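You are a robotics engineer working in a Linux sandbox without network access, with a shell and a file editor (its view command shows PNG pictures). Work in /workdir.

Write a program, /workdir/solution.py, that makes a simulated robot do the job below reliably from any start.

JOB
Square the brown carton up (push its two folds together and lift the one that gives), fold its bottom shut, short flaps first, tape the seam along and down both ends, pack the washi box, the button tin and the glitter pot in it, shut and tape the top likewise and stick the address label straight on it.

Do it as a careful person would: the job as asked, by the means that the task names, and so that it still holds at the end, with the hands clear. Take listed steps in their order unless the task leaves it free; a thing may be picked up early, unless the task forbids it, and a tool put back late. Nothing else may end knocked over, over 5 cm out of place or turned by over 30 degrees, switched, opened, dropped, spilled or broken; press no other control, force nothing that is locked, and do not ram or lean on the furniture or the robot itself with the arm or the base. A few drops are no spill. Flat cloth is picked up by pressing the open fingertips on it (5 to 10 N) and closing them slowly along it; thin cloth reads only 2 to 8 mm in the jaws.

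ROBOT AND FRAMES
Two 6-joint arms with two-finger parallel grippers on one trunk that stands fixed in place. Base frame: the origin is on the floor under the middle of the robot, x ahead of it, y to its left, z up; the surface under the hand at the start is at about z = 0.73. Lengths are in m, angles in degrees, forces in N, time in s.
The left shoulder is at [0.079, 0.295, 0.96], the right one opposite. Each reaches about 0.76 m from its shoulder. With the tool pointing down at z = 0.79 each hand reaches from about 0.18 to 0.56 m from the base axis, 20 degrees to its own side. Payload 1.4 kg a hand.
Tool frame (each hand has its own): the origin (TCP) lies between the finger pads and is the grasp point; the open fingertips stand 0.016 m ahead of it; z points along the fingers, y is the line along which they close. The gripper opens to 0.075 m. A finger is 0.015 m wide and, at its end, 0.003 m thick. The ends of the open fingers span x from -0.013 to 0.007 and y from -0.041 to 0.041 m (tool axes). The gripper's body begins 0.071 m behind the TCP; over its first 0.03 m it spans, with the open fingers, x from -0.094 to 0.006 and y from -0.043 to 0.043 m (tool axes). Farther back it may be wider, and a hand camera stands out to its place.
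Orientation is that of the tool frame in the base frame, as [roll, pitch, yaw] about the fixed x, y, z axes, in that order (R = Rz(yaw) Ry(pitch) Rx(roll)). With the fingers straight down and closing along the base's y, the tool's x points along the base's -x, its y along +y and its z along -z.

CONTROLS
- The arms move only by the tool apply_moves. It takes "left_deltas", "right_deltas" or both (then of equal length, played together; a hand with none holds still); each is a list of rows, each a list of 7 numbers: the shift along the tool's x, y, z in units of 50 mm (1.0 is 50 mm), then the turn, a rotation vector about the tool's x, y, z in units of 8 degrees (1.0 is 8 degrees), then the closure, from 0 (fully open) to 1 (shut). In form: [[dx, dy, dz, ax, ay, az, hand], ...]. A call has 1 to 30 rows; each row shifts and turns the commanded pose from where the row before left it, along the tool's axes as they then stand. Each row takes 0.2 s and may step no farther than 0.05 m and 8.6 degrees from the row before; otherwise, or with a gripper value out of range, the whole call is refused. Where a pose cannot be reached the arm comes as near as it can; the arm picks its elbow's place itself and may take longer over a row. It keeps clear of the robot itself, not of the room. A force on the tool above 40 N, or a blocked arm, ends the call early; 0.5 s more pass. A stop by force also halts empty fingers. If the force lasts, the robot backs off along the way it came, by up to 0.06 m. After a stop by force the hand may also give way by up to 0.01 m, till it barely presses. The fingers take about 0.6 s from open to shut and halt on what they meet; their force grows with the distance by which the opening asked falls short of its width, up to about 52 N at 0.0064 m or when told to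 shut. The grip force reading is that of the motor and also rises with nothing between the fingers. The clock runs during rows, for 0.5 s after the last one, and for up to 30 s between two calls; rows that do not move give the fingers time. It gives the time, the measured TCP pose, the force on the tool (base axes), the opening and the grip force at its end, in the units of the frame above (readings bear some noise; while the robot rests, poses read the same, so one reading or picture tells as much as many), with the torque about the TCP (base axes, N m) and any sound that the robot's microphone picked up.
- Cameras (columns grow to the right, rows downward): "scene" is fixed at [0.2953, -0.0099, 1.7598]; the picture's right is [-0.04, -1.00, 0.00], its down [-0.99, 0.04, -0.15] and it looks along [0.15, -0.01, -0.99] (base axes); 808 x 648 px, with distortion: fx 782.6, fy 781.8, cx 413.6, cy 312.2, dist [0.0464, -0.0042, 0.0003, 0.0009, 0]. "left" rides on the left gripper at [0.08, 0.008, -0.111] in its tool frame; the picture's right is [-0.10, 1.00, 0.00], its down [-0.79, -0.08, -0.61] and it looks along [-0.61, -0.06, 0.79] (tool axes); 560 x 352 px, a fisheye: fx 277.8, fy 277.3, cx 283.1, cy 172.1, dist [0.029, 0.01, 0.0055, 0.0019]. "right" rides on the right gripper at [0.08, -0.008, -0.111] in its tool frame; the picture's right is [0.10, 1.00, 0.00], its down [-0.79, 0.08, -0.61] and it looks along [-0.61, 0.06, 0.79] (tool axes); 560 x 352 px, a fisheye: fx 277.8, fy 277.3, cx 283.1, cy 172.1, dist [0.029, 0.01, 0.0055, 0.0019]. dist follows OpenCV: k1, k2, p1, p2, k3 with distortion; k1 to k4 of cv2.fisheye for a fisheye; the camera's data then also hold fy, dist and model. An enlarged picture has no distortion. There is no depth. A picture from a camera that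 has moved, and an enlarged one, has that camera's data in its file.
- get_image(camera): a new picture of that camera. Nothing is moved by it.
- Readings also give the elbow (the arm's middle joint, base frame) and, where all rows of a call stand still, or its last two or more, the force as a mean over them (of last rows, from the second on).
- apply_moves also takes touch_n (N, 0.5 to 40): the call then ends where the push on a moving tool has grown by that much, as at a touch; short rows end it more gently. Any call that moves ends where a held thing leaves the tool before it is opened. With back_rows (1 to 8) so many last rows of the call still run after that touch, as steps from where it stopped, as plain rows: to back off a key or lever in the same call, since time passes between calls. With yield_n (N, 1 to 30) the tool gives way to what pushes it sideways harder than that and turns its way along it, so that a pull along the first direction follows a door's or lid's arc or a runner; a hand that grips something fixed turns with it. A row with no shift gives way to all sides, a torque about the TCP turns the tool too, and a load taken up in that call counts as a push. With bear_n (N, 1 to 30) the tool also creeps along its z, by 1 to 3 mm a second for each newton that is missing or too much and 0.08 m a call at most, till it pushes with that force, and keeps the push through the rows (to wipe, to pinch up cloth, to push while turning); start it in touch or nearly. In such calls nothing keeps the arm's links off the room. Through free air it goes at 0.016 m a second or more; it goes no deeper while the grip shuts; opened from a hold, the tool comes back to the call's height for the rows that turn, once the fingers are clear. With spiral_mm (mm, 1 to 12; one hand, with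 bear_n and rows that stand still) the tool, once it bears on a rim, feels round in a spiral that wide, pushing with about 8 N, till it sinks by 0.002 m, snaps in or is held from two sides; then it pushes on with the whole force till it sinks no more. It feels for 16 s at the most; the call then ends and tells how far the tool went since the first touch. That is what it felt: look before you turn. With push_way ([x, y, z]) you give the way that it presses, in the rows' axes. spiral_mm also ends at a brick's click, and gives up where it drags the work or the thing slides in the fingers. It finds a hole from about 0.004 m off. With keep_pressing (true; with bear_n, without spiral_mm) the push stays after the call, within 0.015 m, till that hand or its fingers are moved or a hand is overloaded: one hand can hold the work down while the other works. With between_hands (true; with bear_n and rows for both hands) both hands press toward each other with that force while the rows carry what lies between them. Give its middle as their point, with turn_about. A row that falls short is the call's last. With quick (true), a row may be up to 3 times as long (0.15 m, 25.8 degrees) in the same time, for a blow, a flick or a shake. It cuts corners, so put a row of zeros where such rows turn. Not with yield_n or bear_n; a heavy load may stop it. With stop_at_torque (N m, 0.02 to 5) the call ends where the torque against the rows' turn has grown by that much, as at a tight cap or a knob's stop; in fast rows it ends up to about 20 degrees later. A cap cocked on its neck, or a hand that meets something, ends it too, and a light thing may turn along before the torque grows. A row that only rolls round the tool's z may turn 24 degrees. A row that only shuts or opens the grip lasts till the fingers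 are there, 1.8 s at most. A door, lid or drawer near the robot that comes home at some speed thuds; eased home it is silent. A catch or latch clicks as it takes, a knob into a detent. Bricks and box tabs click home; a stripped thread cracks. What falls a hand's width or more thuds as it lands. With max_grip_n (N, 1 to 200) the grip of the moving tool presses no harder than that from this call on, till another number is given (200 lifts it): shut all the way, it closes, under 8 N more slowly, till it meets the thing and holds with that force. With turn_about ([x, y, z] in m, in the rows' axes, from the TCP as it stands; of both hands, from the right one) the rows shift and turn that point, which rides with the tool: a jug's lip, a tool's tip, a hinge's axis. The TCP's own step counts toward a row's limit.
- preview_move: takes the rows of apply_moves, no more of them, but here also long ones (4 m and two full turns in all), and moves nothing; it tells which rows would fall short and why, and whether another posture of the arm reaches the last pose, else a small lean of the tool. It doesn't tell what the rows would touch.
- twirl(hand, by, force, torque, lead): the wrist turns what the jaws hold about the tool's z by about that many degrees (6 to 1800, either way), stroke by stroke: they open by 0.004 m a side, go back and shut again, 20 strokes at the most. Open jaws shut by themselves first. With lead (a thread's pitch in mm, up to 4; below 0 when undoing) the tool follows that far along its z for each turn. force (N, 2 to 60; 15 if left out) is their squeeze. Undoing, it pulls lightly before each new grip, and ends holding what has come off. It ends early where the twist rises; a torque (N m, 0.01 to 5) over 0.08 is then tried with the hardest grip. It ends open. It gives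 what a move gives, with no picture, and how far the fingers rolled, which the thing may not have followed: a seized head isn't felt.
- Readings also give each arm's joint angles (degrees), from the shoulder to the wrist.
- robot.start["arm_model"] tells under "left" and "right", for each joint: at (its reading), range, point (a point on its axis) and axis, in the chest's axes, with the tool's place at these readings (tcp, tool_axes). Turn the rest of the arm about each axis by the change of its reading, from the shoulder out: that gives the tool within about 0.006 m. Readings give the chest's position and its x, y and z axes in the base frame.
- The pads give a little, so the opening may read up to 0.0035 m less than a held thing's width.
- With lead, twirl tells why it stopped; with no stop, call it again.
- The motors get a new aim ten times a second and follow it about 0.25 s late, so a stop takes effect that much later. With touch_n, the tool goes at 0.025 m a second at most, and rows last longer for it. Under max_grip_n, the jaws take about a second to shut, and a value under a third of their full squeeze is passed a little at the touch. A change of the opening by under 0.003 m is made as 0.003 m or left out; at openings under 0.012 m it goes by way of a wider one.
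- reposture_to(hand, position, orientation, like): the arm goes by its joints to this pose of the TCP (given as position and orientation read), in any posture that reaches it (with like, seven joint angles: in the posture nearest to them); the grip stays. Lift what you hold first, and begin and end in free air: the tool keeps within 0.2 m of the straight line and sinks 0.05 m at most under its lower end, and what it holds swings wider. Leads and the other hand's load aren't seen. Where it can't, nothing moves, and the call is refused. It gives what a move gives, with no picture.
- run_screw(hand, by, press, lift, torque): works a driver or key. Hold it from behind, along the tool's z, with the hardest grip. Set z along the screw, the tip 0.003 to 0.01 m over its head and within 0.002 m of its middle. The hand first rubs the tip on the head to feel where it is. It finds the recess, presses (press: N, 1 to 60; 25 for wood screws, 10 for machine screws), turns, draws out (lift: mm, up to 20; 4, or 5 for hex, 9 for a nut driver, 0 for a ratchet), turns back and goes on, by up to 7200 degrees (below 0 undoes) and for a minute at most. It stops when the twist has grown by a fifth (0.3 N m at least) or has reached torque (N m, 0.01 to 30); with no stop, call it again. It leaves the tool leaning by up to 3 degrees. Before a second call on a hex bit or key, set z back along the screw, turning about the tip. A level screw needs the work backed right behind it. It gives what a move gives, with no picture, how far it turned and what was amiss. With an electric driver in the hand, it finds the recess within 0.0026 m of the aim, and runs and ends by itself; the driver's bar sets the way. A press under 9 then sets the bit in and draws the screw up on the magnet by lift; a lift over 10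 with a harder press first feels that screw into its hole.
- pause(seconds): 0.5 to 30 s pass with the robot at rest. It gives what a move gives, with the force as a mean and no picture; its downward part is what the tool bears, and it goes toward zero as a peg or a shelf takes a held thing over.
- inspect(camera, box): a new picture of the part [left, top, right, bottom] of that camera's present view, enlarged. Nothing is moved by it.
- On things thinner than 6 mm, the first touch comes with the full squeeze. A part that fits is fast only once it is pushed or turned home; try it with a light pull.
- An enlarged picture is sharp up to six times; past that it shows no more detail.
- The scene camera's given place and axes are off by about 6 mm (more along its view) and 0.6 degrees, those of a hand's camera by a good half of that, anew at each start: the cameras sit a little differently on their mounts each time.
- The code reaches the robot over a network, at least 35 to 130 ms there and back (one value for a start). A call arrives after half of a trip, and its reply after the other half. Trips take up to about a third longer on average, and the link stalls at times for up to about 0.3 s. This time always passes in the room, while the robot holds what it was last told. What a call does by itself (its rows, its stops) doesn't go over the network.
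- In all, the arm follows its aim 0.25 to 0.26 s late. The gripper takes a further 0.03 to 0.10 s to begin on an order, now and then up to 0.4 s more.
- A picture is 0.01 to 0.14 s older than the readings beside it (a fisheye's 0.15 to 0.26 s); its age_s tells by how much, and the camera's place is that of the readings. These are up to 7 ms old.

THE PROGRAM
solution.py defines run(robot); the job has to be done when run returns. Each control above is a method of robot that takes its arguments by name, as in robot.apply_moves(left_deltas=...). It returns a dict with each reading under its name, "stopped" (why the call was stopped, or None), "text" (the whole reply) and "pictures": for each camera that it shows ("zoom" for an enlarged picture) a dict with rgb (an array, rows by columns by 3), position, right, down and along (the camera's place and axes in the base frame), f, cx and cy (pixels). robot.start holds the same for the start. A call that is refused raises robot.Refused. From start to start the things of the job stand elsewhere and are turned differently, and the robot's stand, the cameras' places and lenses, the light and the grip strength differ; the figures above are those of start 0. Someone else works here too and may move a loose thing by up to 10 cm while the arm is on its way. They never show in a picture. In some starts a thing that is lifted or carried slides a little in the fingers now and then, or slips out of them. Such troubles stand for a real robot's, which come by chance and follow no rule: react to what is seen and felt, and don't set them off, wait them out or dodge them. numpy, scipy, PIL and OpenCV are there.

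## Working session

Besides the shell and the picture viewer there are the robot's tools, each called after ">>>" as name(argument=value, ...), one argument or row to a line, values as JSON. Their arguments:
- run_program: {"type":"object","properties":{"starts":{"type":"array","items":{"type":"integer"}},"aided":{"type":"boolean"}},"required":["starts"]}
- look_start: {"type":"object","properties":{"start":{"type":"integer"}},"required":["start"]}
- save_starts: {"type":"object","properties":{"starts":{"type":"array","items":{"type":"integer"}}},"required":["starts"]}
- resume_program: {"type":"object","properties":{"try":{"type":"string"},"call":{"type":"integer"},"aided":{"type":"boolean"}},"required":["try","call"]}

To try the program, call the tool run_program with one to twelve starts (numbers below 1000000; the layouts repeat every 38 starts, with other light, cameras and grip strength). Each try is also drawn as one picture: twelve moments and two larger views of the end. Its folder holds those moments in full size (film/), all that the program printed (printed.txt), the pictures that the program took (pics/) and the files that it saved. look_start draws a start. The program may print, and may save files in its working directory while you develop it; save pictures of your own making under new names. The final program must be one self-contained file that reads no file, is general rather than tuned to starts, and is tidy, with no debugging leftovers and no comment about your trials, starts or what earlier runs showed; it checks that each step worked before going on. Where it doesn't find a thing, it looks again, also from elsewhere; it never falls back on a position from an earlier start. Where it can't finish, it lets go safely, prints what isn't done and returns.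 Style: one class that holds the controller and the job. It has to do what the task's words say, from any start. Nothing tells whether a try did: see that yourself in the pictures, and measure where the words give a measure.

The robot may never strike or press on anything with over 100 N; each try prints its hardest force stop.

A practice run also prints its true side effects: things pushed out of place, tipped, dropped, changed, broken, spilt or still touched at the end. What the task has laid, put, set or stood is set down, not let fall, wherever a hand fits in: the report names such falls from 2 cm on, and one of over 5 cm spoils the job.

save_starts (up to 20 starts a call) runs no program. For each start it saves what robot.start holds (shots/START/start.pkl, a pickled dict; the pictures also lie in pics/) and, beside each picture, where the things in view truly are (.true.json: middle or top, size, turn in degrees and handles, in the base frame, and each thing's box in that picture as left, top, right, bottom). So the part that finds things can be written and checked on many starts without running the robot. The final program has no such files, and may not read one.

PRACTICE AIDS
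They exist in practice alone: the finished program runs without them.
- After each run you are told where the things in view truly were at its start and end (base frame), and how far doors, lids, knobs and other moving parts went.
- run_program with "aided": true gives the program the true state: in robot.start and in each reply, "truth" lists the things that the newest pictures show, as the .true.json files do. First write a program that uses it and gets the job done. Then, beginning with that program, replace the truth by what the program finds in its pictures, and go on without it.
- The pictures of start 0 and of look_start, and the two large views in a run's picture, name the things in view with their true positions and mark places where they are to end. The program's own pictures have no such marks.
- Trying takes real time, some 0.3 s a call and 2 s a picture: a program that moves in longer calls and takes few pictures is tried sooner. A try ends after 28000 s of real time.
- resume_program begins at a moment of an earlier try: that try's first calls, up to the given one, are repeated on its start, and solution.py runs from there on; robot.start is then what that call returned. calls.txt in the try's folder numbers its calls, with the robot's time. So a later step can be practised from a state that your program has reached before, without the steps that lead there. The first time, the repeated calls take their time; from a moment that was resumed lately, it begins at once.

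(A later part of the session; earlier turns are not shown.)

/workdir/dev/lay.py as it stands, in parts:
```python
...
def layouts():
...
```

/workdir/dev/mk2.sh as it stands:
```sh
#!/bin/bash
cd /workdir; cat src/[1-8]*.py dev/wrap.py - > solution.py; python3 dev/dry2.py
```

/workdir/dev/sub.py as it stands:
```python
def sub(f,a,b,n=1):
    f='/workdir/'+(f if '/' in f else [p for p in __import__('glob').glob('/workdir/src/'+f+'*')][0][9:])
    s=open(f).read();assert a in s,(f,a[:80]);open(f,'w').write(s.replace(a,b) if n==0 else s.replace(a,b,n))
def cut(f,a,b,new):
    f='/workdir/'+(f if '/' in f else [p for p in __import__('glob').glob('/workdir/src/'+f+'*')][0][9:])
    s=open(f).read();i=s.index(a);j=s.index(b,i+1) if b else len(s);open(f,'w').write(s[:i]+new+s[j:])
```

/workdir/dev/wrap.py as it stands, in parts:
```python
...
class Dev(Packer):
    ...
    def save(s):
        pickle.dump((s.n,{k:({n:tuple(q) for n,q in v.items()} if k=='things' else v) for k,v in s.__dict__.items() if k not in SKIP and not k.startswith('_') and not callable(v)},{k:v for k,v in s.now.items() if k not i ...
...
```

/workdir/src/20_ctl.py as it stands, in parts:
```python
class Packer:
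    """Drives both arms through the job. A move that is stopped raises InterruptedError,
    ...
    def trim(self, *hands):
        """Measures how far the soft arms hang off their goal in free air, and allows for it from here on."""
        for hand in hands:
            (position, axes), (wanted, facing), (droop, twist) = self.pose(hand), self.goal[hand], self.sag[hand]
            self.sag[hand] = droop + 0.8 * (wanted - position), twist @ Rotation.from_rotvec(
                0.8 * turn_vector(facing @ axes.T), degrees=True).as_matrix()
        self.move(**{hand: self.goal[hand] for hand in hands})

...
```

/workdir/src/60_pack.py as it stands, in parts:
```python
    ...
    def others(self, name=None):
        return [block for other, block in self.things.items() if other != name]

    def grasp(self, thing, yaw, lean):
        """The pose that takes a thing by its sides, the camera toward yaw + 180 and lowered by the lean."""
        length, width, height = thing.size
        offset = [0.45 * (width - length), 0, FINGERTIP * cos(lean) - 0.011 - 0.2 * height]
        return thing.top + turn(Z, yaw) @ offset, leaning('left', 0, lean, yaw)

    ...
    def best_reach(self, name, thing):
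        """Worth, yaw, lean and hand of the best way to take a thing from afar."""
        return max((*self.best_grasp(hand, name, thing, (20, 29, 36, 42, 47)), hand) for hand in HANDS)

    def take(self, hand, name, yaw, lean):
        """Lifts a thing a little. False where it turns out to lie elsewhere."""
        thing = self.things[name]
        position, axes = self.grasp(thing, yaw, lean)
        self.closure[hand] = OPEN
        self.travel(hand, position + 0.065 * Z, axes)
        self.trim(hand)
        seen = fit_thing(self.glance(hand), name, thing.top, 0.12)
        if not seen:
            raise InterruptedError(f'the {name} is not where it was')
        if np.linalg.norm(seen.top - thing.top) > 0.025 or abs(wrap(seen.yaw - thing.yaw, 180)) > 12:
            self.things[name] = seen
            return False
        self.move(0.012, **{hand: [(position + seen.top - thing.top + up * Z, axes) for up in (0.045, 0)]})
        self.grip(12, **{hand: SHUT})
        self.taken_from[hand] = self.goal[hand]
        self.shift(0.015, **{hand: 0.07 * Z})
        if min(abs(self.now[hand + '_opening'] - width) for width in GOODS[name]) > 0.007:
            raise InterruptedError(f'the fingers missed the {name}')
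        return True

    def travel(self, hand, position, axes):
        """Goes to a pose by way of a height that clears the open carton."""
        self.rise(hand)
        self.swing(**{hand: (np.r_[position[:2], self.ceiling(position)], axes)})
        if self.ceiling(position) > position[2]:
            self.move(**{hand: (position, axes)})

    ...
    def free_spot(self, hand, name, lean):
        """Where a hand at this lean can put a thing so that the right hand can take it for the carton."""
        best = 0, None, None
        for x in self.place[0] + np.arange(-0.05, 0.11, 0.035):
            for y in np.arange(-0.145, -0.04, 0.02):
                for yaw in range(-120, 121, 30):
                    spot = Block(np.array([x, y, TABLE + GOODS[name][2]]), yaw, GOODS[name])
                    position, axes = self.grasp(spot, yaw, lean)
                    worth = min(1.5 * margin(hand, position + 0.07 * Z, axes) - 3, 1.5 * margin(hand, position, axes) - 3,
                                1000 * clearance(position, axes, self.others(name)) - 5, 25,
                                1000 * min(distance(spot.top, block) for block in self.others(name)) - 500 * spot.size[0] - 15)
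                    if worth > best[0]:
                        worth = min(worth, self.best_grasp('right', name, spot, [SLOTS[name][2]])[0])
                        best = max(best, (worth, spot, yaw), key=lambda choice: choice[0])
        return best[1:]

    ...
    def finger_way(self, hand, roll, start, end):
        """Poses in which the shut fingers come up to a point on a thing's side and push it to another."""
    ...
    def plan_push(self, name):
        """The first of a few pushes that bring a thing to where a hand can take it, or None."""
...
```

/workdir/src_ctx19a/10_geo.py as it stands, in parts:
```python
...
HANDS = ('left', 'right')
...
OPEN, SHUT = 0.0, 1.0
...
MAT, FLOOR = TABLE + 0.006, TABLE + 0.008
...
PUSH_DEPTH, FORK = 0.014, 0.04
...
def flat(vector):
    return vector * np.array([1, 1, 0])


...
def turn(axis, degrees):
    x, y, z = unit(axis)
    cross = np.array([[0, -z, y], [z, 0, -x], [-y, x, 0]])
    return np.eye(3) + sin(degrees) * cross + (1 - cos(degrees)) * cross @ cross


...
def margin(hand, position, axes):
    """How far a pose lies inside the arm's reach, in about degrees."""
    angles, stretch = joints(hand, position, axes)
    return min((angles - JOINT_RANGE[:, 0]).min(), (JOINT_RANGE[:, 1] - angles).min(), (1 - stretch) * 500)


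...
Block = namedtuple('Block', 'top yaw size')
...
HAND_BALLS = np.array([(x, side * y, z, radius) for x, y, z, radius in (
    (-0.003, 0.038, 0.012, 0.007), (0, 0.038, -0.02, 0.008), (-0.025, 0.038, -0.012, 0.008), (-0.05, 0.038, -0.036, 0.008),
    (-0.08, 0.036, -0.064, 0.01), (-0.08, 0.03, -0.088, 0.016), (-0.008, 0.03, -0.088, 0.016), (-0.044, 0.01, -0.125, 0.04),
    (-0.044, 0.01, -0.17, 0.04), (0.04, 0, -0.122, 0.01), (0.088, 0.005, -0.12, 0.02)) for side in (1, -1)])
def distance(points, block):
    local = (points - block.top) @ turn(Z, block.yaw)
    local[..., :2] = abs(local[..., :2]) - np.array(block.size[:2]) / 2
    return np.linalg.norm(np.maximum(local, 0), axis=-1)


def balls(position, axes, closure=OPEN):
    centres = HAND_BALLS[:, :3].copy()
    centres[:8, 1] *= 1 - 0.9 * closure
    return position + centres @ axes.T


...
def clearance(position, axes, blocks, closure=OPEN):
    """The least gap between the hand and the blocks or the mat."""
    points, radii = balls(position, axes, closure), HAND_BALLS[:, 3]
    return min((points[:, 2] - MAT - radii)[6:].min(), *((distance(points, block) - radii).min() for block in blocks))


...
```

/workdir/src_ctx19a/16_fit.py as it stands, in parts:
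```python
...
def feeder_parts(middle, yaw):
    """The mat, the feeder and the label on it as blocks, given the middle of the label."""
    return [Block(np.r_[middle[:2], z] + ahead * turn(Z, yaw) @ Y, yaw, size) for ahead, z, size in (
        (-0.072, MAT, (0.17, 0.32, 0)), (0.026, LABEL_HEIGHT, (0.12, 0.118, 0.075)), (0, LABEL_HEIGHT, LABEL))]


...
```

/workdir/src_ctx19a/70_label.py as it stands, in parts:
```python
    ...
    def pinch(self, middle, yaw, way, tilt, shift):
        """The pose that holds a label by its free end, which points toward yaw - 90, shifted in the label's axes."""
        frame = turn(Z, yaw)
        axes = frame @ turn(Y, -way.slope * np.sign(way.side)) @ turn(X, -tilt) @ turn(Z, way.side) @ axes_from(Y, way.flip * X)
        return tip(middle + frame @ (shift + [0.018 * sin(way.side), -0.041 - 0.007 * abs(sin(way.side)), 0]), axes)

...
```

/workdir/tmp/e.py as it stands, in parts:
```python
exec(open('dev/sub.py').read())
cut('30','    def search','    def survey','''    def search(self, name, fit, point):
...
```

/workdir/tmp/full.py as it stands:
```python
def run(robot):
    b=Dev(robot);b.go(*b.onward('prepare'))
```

```bash
cd /workdir && export OMP_NUM_THREADS=1 && python3 - <<'P'
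exec(open('dev/sub.py').read())
sub('70',"frame @ turn(Y, -way.slope * np.sign(way.side)) @ turn(X, -tilt) @ turn(Z, way.side)","frame @ turn(X, -tilt) @ turn(Y, -way.slope * np.sign(way.side)) @ turn(Z, way.side)")
P
cat dev/labplan.py; echo; cat dev/lay.py; echo; cat dev/layplot.py; timeout 500 python3 dev/labplan.py | cut -c1-110
```

```text
exec(open('/workdir/dev/lay.py').read())
import sys,time
from multiprocessing import Pool
amp=float(sys.argv[1]);N=int(sys.argv[2]);L=[int(a) for a in sys.argv[3:]]
def one(a):
    s,d=a;o=f"{s:2d} {mm(d['label'][0][:2])} {d['label'][1]:.0f} pl {mm(d['place'][:2])}:";rng=np.random.default_rng(s)
    for k in range(N):
        p=Packer.__new__(Packer);p.things={n:t for n,t in d['things'].items() if n not in GOODS};p.place=d['place'];p.yaw=rng.uniform(0,15);p.edge=d['edge']
        p.label=d['label'][0]+(k>0)*amp*flat(rng.uniform(-1,1,3)),d['label'][1]+(k>0)*rng.uniform(-4,4)
        p.things['feeder'] = Block(p.label[0] + 0.014 * turn(Z, p.label[1]) @ Y, p.label[1], (0.12, 0.142, 0.075))
        p.things['carton']=Block(np.r_[p.place[:2],.83],0,(.177,.237,.1));t0=time.time()
        try: w,pl,la=p.plan_label();o+=f" {w.hand[0]}{w.side},{w.slope},{w.tilt},{w.flip}"+('*' if pl[1]!=p.place[1] else '')
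        except RuntimeError: o+=' XX'
    return o+f' {time.time()-t0:.0f}s'
mm=lambda v:np.round(np.array(v)*1000).astype(int)
for o in Pool(2).map(one,[a for a in layouts() if not L or a[0] in L],1): print(o)

exec(open('/workdir/dev/ds.py').read())
import glob;exec(''.join(open(f).read() for f in sorted(glob.glob('/workdir/src/[2-8]*.py'))))
def layouts():
    p='/workdir/tmp/layouts.pkl'
    if not os.path.exists(p):
        L={}
        for s in range(58):
            c,T,_=shot(s)
            if 'address label' not in T or s%38 in L: continue
            e,w,l=find_room(c,shot(s,'left')[0]);t=T['address label'];L[s%38]=dict(edge=e,wall=tuple(w),leaflet=tuple(l),label=(np.r_[t['centre'][:2],LABEL_HEIGHT],t['yaw']))
        pickle.dump(L,open(p,'wb'))
    for s,d in sorted(pickle.load(open(p,'rb')).items()):
        m,y=d['label'];R=turn(Z,y);T={'wall':Block(*d['wall']),'leaflet':Block(*d['leaflet']),'feeder':Block(m+0.014*R@Y,y,(0.12,0.142,0.075))}
        for n,o,a in(('washi box',(0,-.202,0),-3),('button tin',(-.045,-.116,0),0),('glitter pot',(.045,-.117,0),0)): T[n]=Block(np.r_[(m+R@o)[:2],MAT+GOODS[n][2]],y+a,GOODS[n])
        nearest=min(T[n].top[1]-np.hypot(*T[n].size[:2])/2 for n in(*GOODS,'feeder'));front=np.array([d['edge'],np.clip(nearest-0.19,-0.21,-0.15),TABLE])
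        d['place']=np.r_[np.clip(min(max(d['edge']+.15,.435),d['edge']+distance(front,T['leaflet'])-0.2),0.405,0.47),front[1:]];d['things']=T
        yield s,d

exec(open('/workdir/dev/lay.py').read())
import sys
from multiprocessing import Pool
def px(p): return (int(220-(p[1]-0.2)*500),int(420-(p[0]-0.05)*500))
def box(im,b,c):
    P=[px(b.top+turn(Z,b.yaw)@[i*b.size[0]/2,j*b.size[1]/2,0]) for i,j in((1,1),(1,-1),(-1,-1),(-1,1))];cv2.polylines(im,[np.array(P)],True,c,1)
def one(a):
    s,d=a;im=np.full((400,440,3),255,np.uint8)
    p=Packer.__new__(Packer);p.things=dict(d['things']);p.place=d['place'];p.yaw=15;p.edge=d['edge'];p.label=d['label']
    p.things['carton']=Block(np.array([p.place[0],-0.34,.907]),0,(.177,.237,.1))
    for b in p.things.values(): box(im,b,(0,0,0))
    box(im,feeder_parts(*p.label)[0],(150,150,150))
    for r in (.48,.66):
        for h in HANDS: cv2.circle(im,px(BASE[h]),int(r*500),(0,160,0))
    cv2.line(im,px([p.edge,1]),px([p.edge,-1]),(0,0,0))
    o=f"{s:2d} "
    import time;t0=time.time()
    while rest:=[n for n in GOODS if n in p.things]:
        n=next((n for n in rest if p.best_reach(n,p.things[n])[0]>0),rest[-1]);o+=n[0]+':'
        for _ in range(8):
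            t=p.things[n];w,y,l,h=p.best_reach(n,t)
            if w>0: break
            try: h,Q=p.plan_push(n)
            except RuntimeError: o+='XX';break
            m=next(m for (hh,QQ),m in p.pushes(n,t) if np.allclose(QQ[-1][0],Q[-1][0]))
            o+=f"{h[0].upper()}{np.degrees(np.arccos(-Q[0][1][2,2])):.0f},";cv2.arrowedLine(im,px(Q[0][0]+.016*Q[0][1][:,2]),px(Q[-1][0]+.016*Q[-1][1][:,2]),(0,0,255));p.things[n]=m;box(im,m,(255,0,0))
        o+=f"{h[0]}{w:.0f} "
        if w>0 and p.free_spot(h,n,l)[0] is None: o+='NOSPOT'
        del p.things[n]
    o+=f" {time.time()-t0:.0f}s"
    cv2.putText(im,o,(5,390),0,.5,(0,0,0));print(o);return im
L=[int(a) for a in sys.argv[1:]]
I=Pool(2).map(one,[a for a in layouts() if a[0] in L]);I+=[I[0]*0]*(-len(I)%4)
cv2.imwrite('/workdir/tmp/m.png',np.vstack([np.hstack(I[i:i+4]) for i in range(0,len(I),4)]))Traceback (most recent call last):
  File "/workdir/dev/labplan.py", line 4, in <module>
    amp=float(sys.argv[1]);N=int(sys.argv[2]);L=[int(a) for a in sys.argv[3:]]
              ~~~~~~~~^^^
IndexError: list index out of range
```

```bash
cd /workdir && export OMP_NUM_THREADS=1 && sed -i "s/T={'wall':Block/T={'trunk':Block(0.855*Z,0,(0.32,0.94,1)),'wall':Block/" dev/lay.py && sed -i 's/except RuntimeError: o+=.XX.;break/except TypeError: o+="XX";break/' dev/layplot.py && timeout 550 python3 dev/labplan.py 0.012 3 | cut -c1-110
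```

```text
 0 [546 285] -52 pl [ 462 -150]: l0,0,20,-1 l0,0,20,-1 l0,0,20,-1 1s
 1 [319 230] 68 pl [ 435 -150]: r-40,0,20,-1* r-40,0,20,-1* r-40,0,20,-1* 1s
 2 [647 137] -77 pl [ 470 -153]: l0,0,20,-1* l0,0,20,-1* l0,0,20,-1* 1s
 3 [539  91] 135 pl [ 470 -202]: l40,0,50,1 l50,0,50,1 l40,0,50,1 1s
 4 [474  78] 81 pl [ 470 -210]: r-80,0,20,-1* r-80,0,30,-1* r-90,0,20,-1* 1s
 5 [473 190] -53 pl [ 423 -177]: l0,0,20,-1* l0,0,20,-1* l0,0,20,-1* 2s
 6 [475 270] 4 pl [ 470 -177]: r-10,0,20,-1* r0,0,20,-1* r-10,0,20,-1* 1s
 7 [540 172] -25 pl [ 458 -210]: r0,0,20,-1* r0,0,20,-1* r0,0,20,-1* 1s
 8 [595 188] -101 pl [ 470 -150]: l0,0,20,-1 l0,0,20,-1 l0,0,20,-1 1s
 9 [631 116] -110 pl [ 470 -172]: l0,0,20,-1 l0,0,20,-1 l0,0,20,-1 1s
10 [574 350] 5 pl [ 446 -150]: l-30,0,20,-1 l-30,0,20,-1 l-30,0,20,-1 2s
11 [380 276] 38 pl [ 435 -150]: r-20,0,20,-1 r-20,0,20,-1 r-20,0,20,-1 1s
12 [511  52] -170 pl [ 435 -210]: l0,0,20,1 l0,0,20,1 l0,0,20,1 2s
13 [628 153] -67 pl [ 435 -171]: l0,0,20,-1* l0,0,20,-1* l0,0,20,-1* 1s
14 [636 144] -76 pl [ 470 -150]: l0,0,20,-1* l0,0,20,-1* l0,0,20,-1* 1s
15 [658 143] -78 pl [ 434 -150]: l0,0,20,-1* l0,0,20,-1* l0,0,20,-1 2s
16 [549 184] -97 pl [ 435 -150]: l10,0,20,-1 l10,0,20,-1 l0,0,20,-1 1s
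17 [505 196] -70 pl [ 435 -150]: l0,0,20,-1 l0,0,20,-1 l0,0,20,-1 1s
18 [553 124] -159 pl [ 446 -172]: l0,0,20,1 l0,0,20,1 l0,0,20,1 2s
19 [539  79] -154 pl [ 470 -210]: l10,0,20,1 l10,0,20,1 l10,0,20,1 2s
20 [470 107] -170 pl [ 435 -190]: l0,0,20,1 l-10,0,20,1 l0,0,20,1 2s
21 [328  70] 113 pl [ 424 -210]: l50,0,30,1 l50,0,20,1 l50,0,30,1 2s
22 [765 175] -105 pl [ 470 -150]: l0,0,20,-1 l0,0,20,-1 l0,0,20,-1 1s
23 [570  70] 120 pl [ 438 -210]: l100,8,20,1* l70,0,40,1 l90,0,20,1 1s
24 [497 155] 60 pl [ 435 -191]: r-60,0,20,-1* r-60,0,20,-1* r-60,0,20,-1* 1s
25 [572 155] -131 pl [ 454 -150]: l0,0,20,-1 l10,0,20,1 l0,0,20,1 2s
26 [561 205] 172 pl [ 450 -150]: l30,0,20,1 l30,0,20,1 l40,0,20,1 1s
27 [521  69] 110 pl [ 454 -210]: l70,0,50,1 l60,0,50,1 l60,8,50,1 2s
28 [464 156] 74 pl [ 450 -150]: r-70,0,20,-1* r-70,0,20,-1* r-70,0,20,-1* 1s
29 [471 117] -165 pl [ 435 -179]: l20,0,20,1 l20,0,20,1 l30,0,20,1 1s
30 [436 217] 111 pl [ 458 -150]: l60,8,50,1 l60,8,50,1 l50,16,50,1 1s
31 [508  65] -175 pl [ 466 -210]: l20,0,20,1 l0,0,20,1 l0,0,30,1 1s
32 [577 124] -165 pl [ 435 -172]: l30,0,20,1 l30,0,20,1 l30,0,20,1 1s
33 [498 177] 120 pl [ 470 -150]: l70,0,40,1 l90,8,20,1 l70,8,20,1 1s
34 [413 150] 90 pl [ 458 -150]: r-80,0,20,-1* r-80,0,20,-1* r-80,0,20,-1* 1s
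35 [470 194] 94 pl [ 435 -150]: r-90,8,20,-1* r-90,16,30,-1* r-80,8,40,-1* 3s
36 [542 204] -92 pl [ 422 -150]: l10,0,20,-1 l10,0,20,-1 l10,0,20,-1 1s
37 [493 374] -12 pl [ 405 -150]: l-10,0,20,-1 l0,0,20,-1 l-10,0,20,-1 2s
```

```bash
cd /workdir && export OMP_NUM_THREADS=1 && timeout 550 python3 dev/layplot.py 23 3 24 35
```

```text
 3 b:l6 g:l17 w:L45,l16  3s
24 b:l13 g:l13 w:L40,r10  5s
23 g:l12 b:XXl-2 w:L55,l10  6s
35 b:l12 g:l17 w:L40,l15  5s
```

View /workdir/tmp/m.png

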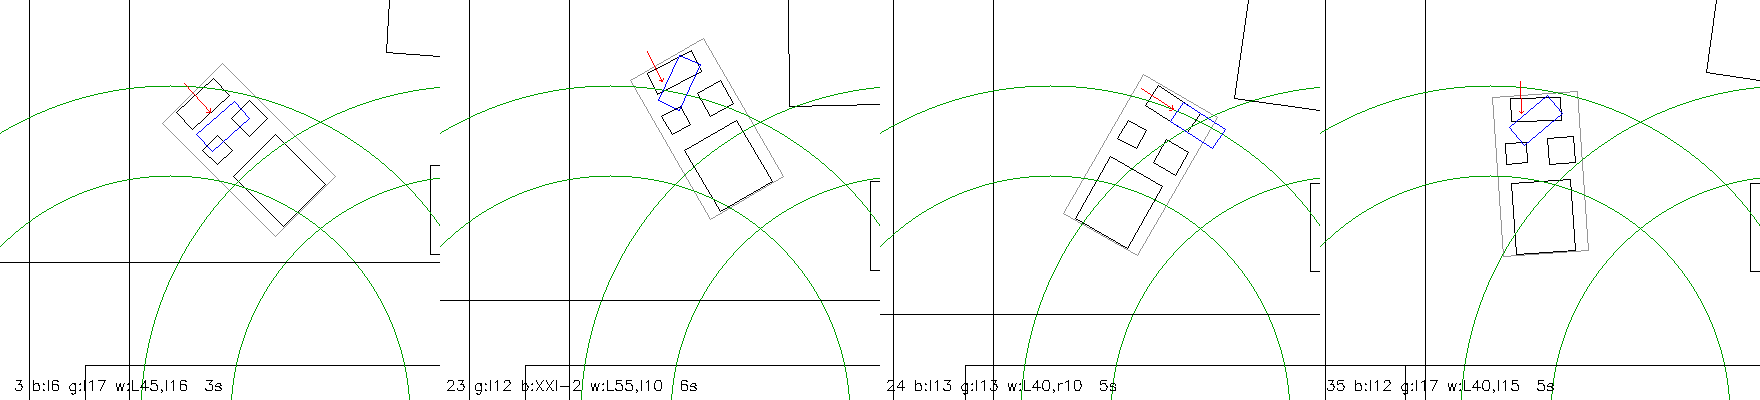

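View /workdir/shots/23/pics/000_scene.png

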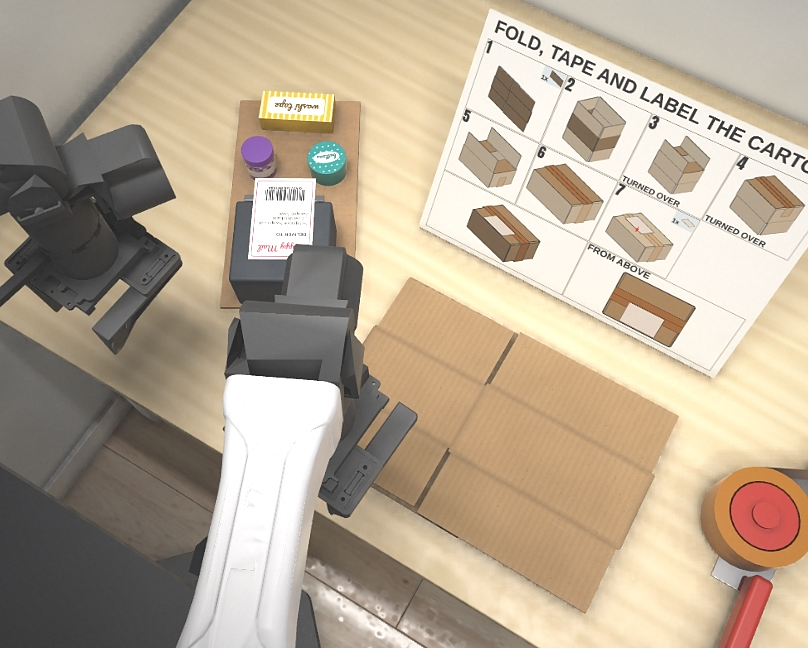

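```bash
cd /workdir && export OMP_NUM_THREADS=1 && cat > tmp/l23.py <<'P'
exec(open('/workdir/dev/lay.py').read())
d=dict(layouts())[23]
p=Packer.__new__(Packer);p.things=dict(d['things']);p.place=d['place'];p.yaw=15;p.edge=d['edge'];p.label=d['label']
p.things['carton']=Block(np.array([p.place[0],-0.34,.907]),0,(.177,.237,.1));del p.things['glitter pot']
n='button tin';t=p.things[n];print(t,p.things['leaflet'])
print('washi first',p.plan_push('washi box') is not None)
for head in range(90,271,15):
    way=turn(Z,head);side=t.top+way@[-0.026,0,-PUSH_DEPTH];o=f'{head} '
    for h in HANDS:
        for roll in(-90,0,90):
            P=p.finger_way(h,roll,side,side+0.04*way[:,0])
            C={k[:2]:min(clearance(*q,[b],SHUT) for q in P) for k,b in p.things.items() if k!=n};k=min(C,key=C.get)
            o+=f"|{h[0]}{roll} {k}{C[k]*1000:.0f} m{min(margin(h,*q) for q in P):.0f} x{min(q[1][:,0]@way[:,0] for q in P):.1f} "
    m=t._replace(top=t.top+0.04*way[:,0]);print(o,round(p.best_reach(n,m)[0]),round(1000*min(distance(m.top,b) for b in p.others(n))-26))
P
python3 tmp/l23.py; ls -d runs/*_start{23,61,99,137} 2>/dev/null | tail -5
```

```text
Block(top=array([0.693, 0.089, 0.768]), yaw=120.0, size=(0.052, 0.052, 0.032)) Block(top=array([ 0.79 , -0.269,  1.01 ]), yaw=np.float32(0.5562534), size=(0.22, 0.42, 0.28))
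washi first True
90 |l-90 fe-13 m12 x-0.9 |l0 fe-20 m13 x0.2 |l90 fe-13 m14 x0.9 |r-90 fe-35 m0 x-0.9 |r0 tr-24 m-2 x-0.3 |r90 fe-16 m3 x0.9  -1 17
105 |l-90 fe-16 m14 x-0.8 |l0 fe-20 m14 x0.4 |l90 fe-16 m15 x0.8 |r-90 fe-35 m4 x-1.0 |r0 tr-24 m2 x-0.1 |r90 fe-16 m7 x1.0  3 26
120 |l-90 fe-12 m14 x-0.7 |l0 fe-20 m15 x0.4 |l90 fe-16 m15 x0.6 |r-90 fe-40 m6 x-1.0 |r0 tr-24 m3 x-0.0 |r90 fe-20 m8 x1.0  5 33
135 |l-90 fe-8 m14 x-0.4 |l0 fe-20 m4 x0.5 |l90 fe-24 m14 x0.4 |r-90 fe-40 m-1 x-1.0 |r0 tr-24 m-11 x0.1 |r90 fe-20 m-0 x0.9  0 23
150 |l-90 fe-7 m7 x-0.2 |l0 tr-24 m3 x0.4 |l90 fe-24 m7 x0.2 |r-90 fe-40 m-17 x-0.9 |r0 tr-24 m-28 x0.2 |r90 fe-20 m-17 x0.8  -6 13
165 |l-90 fe-7 m6 x0.1 |l0 tr-24 m2 x0.4 |l90 fe-24 m6 x-0.1 |r-90 fe-40 m-33 x-0.7 |r0 tr-24 m-44 x0.3 |r90 fe-20 m-33 x0.7  -9 5
180 |l-90 fe-7 m10 x0.3 |l0 tr-24 m6 x0.4 |l90 fe-24 m10 x-0.3 |r-90 fe-40 m-47 x-0.5 |r0 tr-24 m-58 x0.4 |r90 fe-20 m-47 x0.5  -8 -2
195 |l-90 fe-8 m9 x0.5 |l0 fe-20 m9 x0.4 |l90 fe-16 m9 x-0.5 |r-90 fe-40 m-56 x-0.3 |r0 tr-24 m-68 x0.4 |r90 fe-20 m-57 x0.3  -9 -6
210 |l-90 fe-10 m19 x0.7 |l0 fe-15 m10 x0.4 |l90 fe-16 m18 x-0.7 |r-90 fe-40 m-60 x-0.0 |r0 tr-24 m-71 x0.4 |r90 fe-20 m-60 x0.0  -9 -7
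225 |l-90 fe-4 m16 x0.9 |l0 fe-12 m19 x0.3 |l90 fe-16 m14 x-0.9 |r-90 fe-40 m-58 x0.2 |r0 tr-24 m-69 x0.4 |r90 fe-24 m-58 x-0.2  -9 -6
240 |l-90 fe-4 m12 x1.0 |l0 fe-14 m11 x0.2 |l90 fe-13 m10 x-1.0 |r-90 fe-40 m-50 x0.4 |r0 tr-24 m-61 x0.4 |r90 fe-40 m-49 x-0.5  -8 -1
255 |l-90 fe-5 m15 x1.0 |l0 fe-17 m18 x-0.0 |l90 fe-10 m12 x-1.0 |r-90 fe-40 m-37 x0.6 |r0 tr-24 m-47 x0.3 |r90 fe-40 m-36 x-0.7  -10 7
270 |l-90 fe-4 m5 x1.0 |l0 fe-18 m3 x-0.2 |l90 fe-10 m2 x-1.0 |r-90 fe-40 m-20 x0.8 |r0 tr-24 m-31 x0.2 |r90 fe-40 m-21 x-0.8  -10 18
runs/097_start61
runs/105_start99
```

```bash
cd /workdir && export OMP_NUM_THREADS=1 && dev/sm 105_start99 "thing|draw|label|trouble|packed" 90 | tail -12; cat > tmp/l23.py <<'P'
exec(open('/workdir/dev/lay.py').read())
d=dict(layouts())[23]
p=Packer.__new__(Packer);p.things=dict(d['things']);p.place=d['place'];p.yaw=15;p.edge=d['edge'];p.label=d['label']
p.things['carton']=Block(np.array([p.place[0],-0.34,.907]),0,(.177,.237,.1));del p.things['glitter pot']
n='button tin';t=p.things[n]
for exact in (0,1):
  B=p.others(n)
  if exact: B=[b for k,b in p.things.items() if k not in(n,'feeder')]+feeder_parts(*p.label)[1:]
  for roll in(-30,-20,-10,0,10,20):
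    R=[]
    for yaw in range(-60,20,3):
        for lean in range(30,62,2):
            pos,ax=p.grasp(t,yaw,lean);ax=ax@turn(Z,roll)
            m=min(margin('left',pos+up*Z,ax) for up in(0,.07));c=1000*clearance(pos,ax,B)
            R.append((round(min(1.5*(m-2),c-5),1),yaw,lean,round(m,1),round(c)))
    b=max(R);pos,ax=p.grasp(t,b[1],b[2]);ax=ax@turn(Z,roll);P=balls(pos,ax)
    print(exact,roll,*b,[(int(np.argmin(distance(P,q)-HAND_BALLS[:,3])),round(1000*(distance(P,q)-HAND_BALLS[:,3]).min())) for q in B[3:]],'mat',round(1000*(P[:,2]-MAT-HAND_BALLS[:,3])[6:].min()))
P
python3 tmp/l23.py
```

```text
 thing button fishe None 0.0 err None 
 thing button fishe None 0.0 err None 
 packed button tin False
 thing button scene [700 94] 0.77 err [6 4 0] 
 thing button fishe None 0.0 err None 
 thing button fishe None 0.0 err None 
 packed button tin False
 thing button scene [700 94] 0.77 err [6 4 0] 
 thing button fishe None 0.0 err None 
 thing button fishe None 0.0 err None 
 packed button tin False
 thing button scene [700 94] 0.77 err [6 4 0] 
0 -30 0.4 -51 56 3.3 5 [(21, 6), (4, 10), (1, 308)] mat 5
0 -20 1.3 -48 54 5.9 6 [(21, 9), (4, 14), (1, 306)] mat 6
0 -10 1.9 -48 52 3.3 7 [(13, 7), (0, 15), (1, 305)] mat 9
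0 0 0.7 -51 52 3.0 6 [(13, 6), (0, 14), (1, 306)] mat 9
0 10 0.9 -54 52 3.6 6 [(13, 6), (0, 16), (9, 302)] mat 9
0 20 -5.6 -45 46 1.0 -1 [(7, -1), (0, 16), (9, 285)] mat 28
1 -30 0.4 -51 56 3.3 5 [(4, 10), (1, 308), (21, 10), (13, 16)] mat 5
1 -20 3.2 -45 52 4.7 8 [(4, 15), (1, 307), (21, 8), (13, 10)] mat 12
1 -10 1.9 -48 52 3.3 7 [(0, 15), (1, 305), (21, 28), (13, 7)] mat 9
1 0 0.7 -51 52 3.0 6 [(0, 14), (1, 306), (13, 28), (13, 6)] mat 9
1 10 0.9 -54 52 3.6 6 [(0, 16), (9, 302), (7, 29), (13, 6)] mat 9
1 20 -1.7 -51 48 1.4 3 [(0, 18), (9, 289), (7, 22), (13, 3)] mat 23
```

```bash
cd /workdir && ls data/105_start99/*_left.png | tail -3; python3 - <<'P'
from PIL import Image
import glob
f=sorted(glob.glob('/workdir/data/105_start99/*_left.png'))[-1];Image.open(f).save('/workdir/tmp/m.png')
P
dev/sm 105_start99 "thing|draw|label|trouble|packed" 90 | head -30 | tail -22
```

```text
data/105_start99/653_left.png
data/105_start99/671_left.png
data/105_start99/688_left.png
 thing glitte scene None 0.29 err None 
 thing glitte fishe [659 156] 0.45 err [10 -12 0] 
 thing washi scene [752 176] 0.85 err [7 4 0] -3 
 thing glitte fishe [658 163] 0.85 err [9 -5 0] 
 thing glitte fishe [424 -127] 0.59 err [5 3 0] 
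 thing glitte fishe [425 -127] 0.64 err [6 3 0] 
 thing glitte fishe [574 -325] 0.84 err [-5 1 4] 
 packed glitter pot True
 label [575 73] 119 0.64 err [5 2 0] -0.8
 thing button scene [700 94] 0.77 err [6 4 0] 
 thing washi scene [752 176] 0.85 err [7 4 0] -1 
 thing button fishe None 0.0 err None 
 thing button fishe None 0.0 err None 
 packed button tin False
 thing button scene [700 94] 0.77 err [6 4 0] 
 thing button fishe None 0.0 err None 
 thing button fishe None -0.59 err None 
 packed button tin False
 thing button scene [700 94] 0.77 err [6 4 0] 
 thing button fishe None 0.0 err None 
 thing button fishe None -0.14 err None 
 packed button tin False
```

View /workdir/tmp/m.png

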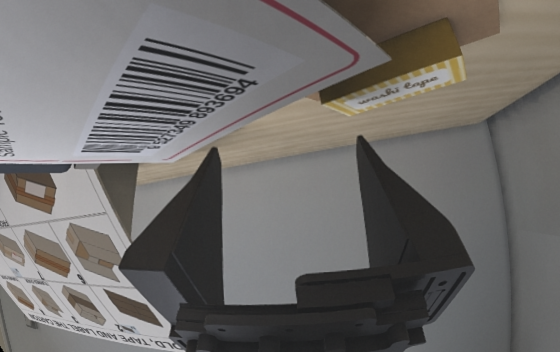

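```bash
cd /workdir && export OMP_NUM_THREADS=1 && python3 - <<'P'
exec(open('dev/sub.py').read())
sub('60',"(20, 29, 36, 42, 47)","(20, 29, 36, 42, 47, 52)")
sub('60',"offset = [0.45 * (width - length), 0,","offset = [0.45 * (width - length) - 0.005 * (lean > 50), 0,")
sub('60',"self.travel(hand, position + 0.065 * Z, axes)\n        self.trim(hand)\n        seen","hover = np.interp(lean, [42, 52], [0.065, 0.048])\n        self.travel(hand, position + hover * Z, axes)\n        self.trim(hand)\n        seen")
sub('60',"best = 0, None, None","best = -6, None, None")
P
cat > tmp/l23.py <<'P'
exec(open('/workdir/dev/lay.py').read())
d=dict(layouts())[23];rng=np.random.default_rng(0)
for k in range(8):
    e=flat(rng.normal(0,0.006,3))
    p=Packer.__new__(Packer);p.things={n:t._replace(top=t.top+e) for n,t in d['things'].items()};p.place=d['place'];p.yaw=15;p.edge=d['edge'];p.label=d['label']
    p.things['carton']=Block(np.array([p.place[0],-0.34,.907]),0,(.177,.237,.1));del p.things['glitter pot']
    n='button tin';t=p.things[n];b=p.best_reach(n,t);print(np.round(e*1000),b,p.free_spot(b[3],n,b[2]) if k<2 else '')
P
python3 tmp/l23.py; dev/mk2.sh < tmp/full.py | tail -4
```

```text
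[ 1. -1.  0.] (np.float64(-1.1646772837481305), -54, 52, 'left') (Block(top=array([ 0.388, -0.145,  0.762]), yaw=-120, size=(0.052, 0.052, 0.032)), -120)
[ 1. -3.  0.] (np.float64(-1.4356169937685572), -54, 52, 'left') (Block(top=array([ 0.388, -0.145,  0.762]), yaw=-120, size=(0.052, 0.052, 0.032)), -120)
[ 8.  6. -0.] (np.float64(-1.8447075641419877), -48, 52, 'left') 
[-8. -4.  0.] (np.float64(1.9956633278597296), -54, 52, 'left') 
[-14.  -1.  -0.] (np.float64(1.9956633278597296), -54, 52, 'left') 
[-4. -3. -0.] (np.float64(1.9956633278597296), -54, 52, 'left') 
[ 2.  6. -0.] (np.float64(-1.6953866013122423), -54, 52, 'left') 
[ 8. -4.  0.] (np.float64(-1.8447075641419968), -48, 52, 'left') 
eased call 187 right 19 [-37.  70.  14. 112.  51. -38.] 1.114
eased call 239 right 10 [-36.  73.  14. 102.  45. -32.] 1.058
label left 0 0 20 -1 [ 470 -150] [215.   1.  70.]
dry ok 445 calls 848 s
```

```bash
cd /workdir && ls && cat tmp/full.py && cat dev/mk2.sh && cat dev/final.sh && wc -l src/*.py solution.py && tail -30 solution.py
```

```text
__pycache__
data
dev
pics
runs
shots
solution.py
src
src_ctx16
src_ctx17
src_ctx18
src_ctx19a
src_ctx9
start0
tmp
def run(robot):
    b=Dev(robot);b.go(*b.onward('prepare'))
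#!/bin/bash
cd /workdir; cat src/[1-8]*.py dev/wrap.py - > solution.py; python3 dev/dry2.py
#!/bin/bash
cd /workdir; cat src/[1-9]*.py > solution.py; python3 -c "import solution"; python3 -m pyflakes solution.py 2>/dev/null; wc solution.py
   219 src/10_geo.py
    70 src/15_vis.py
   300 src/16_fit.py
   151 src/20_ctl.py
   133 src/30_see.py
   346 src/40_carton.py
   194 src/50_tape.py
   225 src/60_pack.py
   147 src/70_label.py
   152 src/80_job.py
     4 src/90_run.py
  2121 solution.py
  4062 total
        s=ME[0]
        if s.fake(): return s.things[n]
        b=f1(c,n,near,reach,*a);t=s.seen().get(n);s.log('      thing',n[:6],c.get('model','scene')[:5],b and mm(b.top)[:2],Q,*(('err',b and mm(b.top-t['centre']-GOODS[n][2]/2*Z),b and n[0]=='w' and round(wrap(b.yaw-t['yaw'],180)) or '',t.get('tilt') or '') if t else ()));return b
    def label(c,m,y):
        s=ME[0]
        if s.fake(): return m[0],y
        r=f2(c,m,y);m=m[0];t=s.seen().get('address label');s.log('      LABEL',r and (mm(r[0]-m)[:2],round(r[1]-y,1)),Q,*(('true',mm(t['centre']-m),round(wrap(t['yaw']-y,180),1),t.get('tilt')) if t else ()));return r
    def held(c,m,y,l,f=fit_held_carton):
        s=ME[0]
        if s.fake(): return m,y
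        r=f(c,m,y,l);e=''
        try: t=s.true_rim(l);e=f'err {mm(r[0]-t[0])[:2]} {wrap(r[1]-t[1],180):.1f}'
        except Exception: pass
        s.log('      held',mm(r[0]-m)[:2],round(r[1]-y,1),e);return r
    g['fit_held_carton']=held
    def gun(c,e,f=fit_gun):
        s=ME[0]
        if s.fake(): t=s.truth.get('red tape gun',{});return e if s.gun_home else gun_at(*t['handles'][0][:2],t['yaw']) if 'handles' in t else gun_at(0.456,-0.455,-21)
        r=f(c,e);t=s.seen().get('red tape gun',{})
        s.log('      gun',*((r.stance,mm(r.handle)[:2],round(r.yaw)) if r else ('None',)),*((('err',mm(r.handle-t['handles'][0]),round(wrap(r.yaw-t['yaw']))) if r else ('true',mm(t['handles'][0]),t['yaw']))+(t.get('tilt'),) if 'handles' in t else ()))
        if getattr(s,'cheat',0) and 'handles' in t:
            k=t.get('tilt',0);T=gun_at(*t['handles'][0][:2],t['yaw'],'flat' if k<45 else 'flipped' if k>135 else 'on its nose')
            if not r or np.linalg.norm(r.handle-T.handle)>.04 or abs(wrap(r.yaw-T.yaw))>15 or r.stance[:3]!=T.stance[:3]: s.log('      gun CHEAT');return T
        return r
    g['fit_gun']=gun
    def cover(c,p): r=f3(c,p);COVER.append(round(float(r),2));return r
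    g.update(fit_solids=solids,fit_thing=thing,fit_label=label,tape_cover=cover)
_wrap()
def run(robot):
    b=Dev(robot);b.go(*b.onward('prepare'))
```

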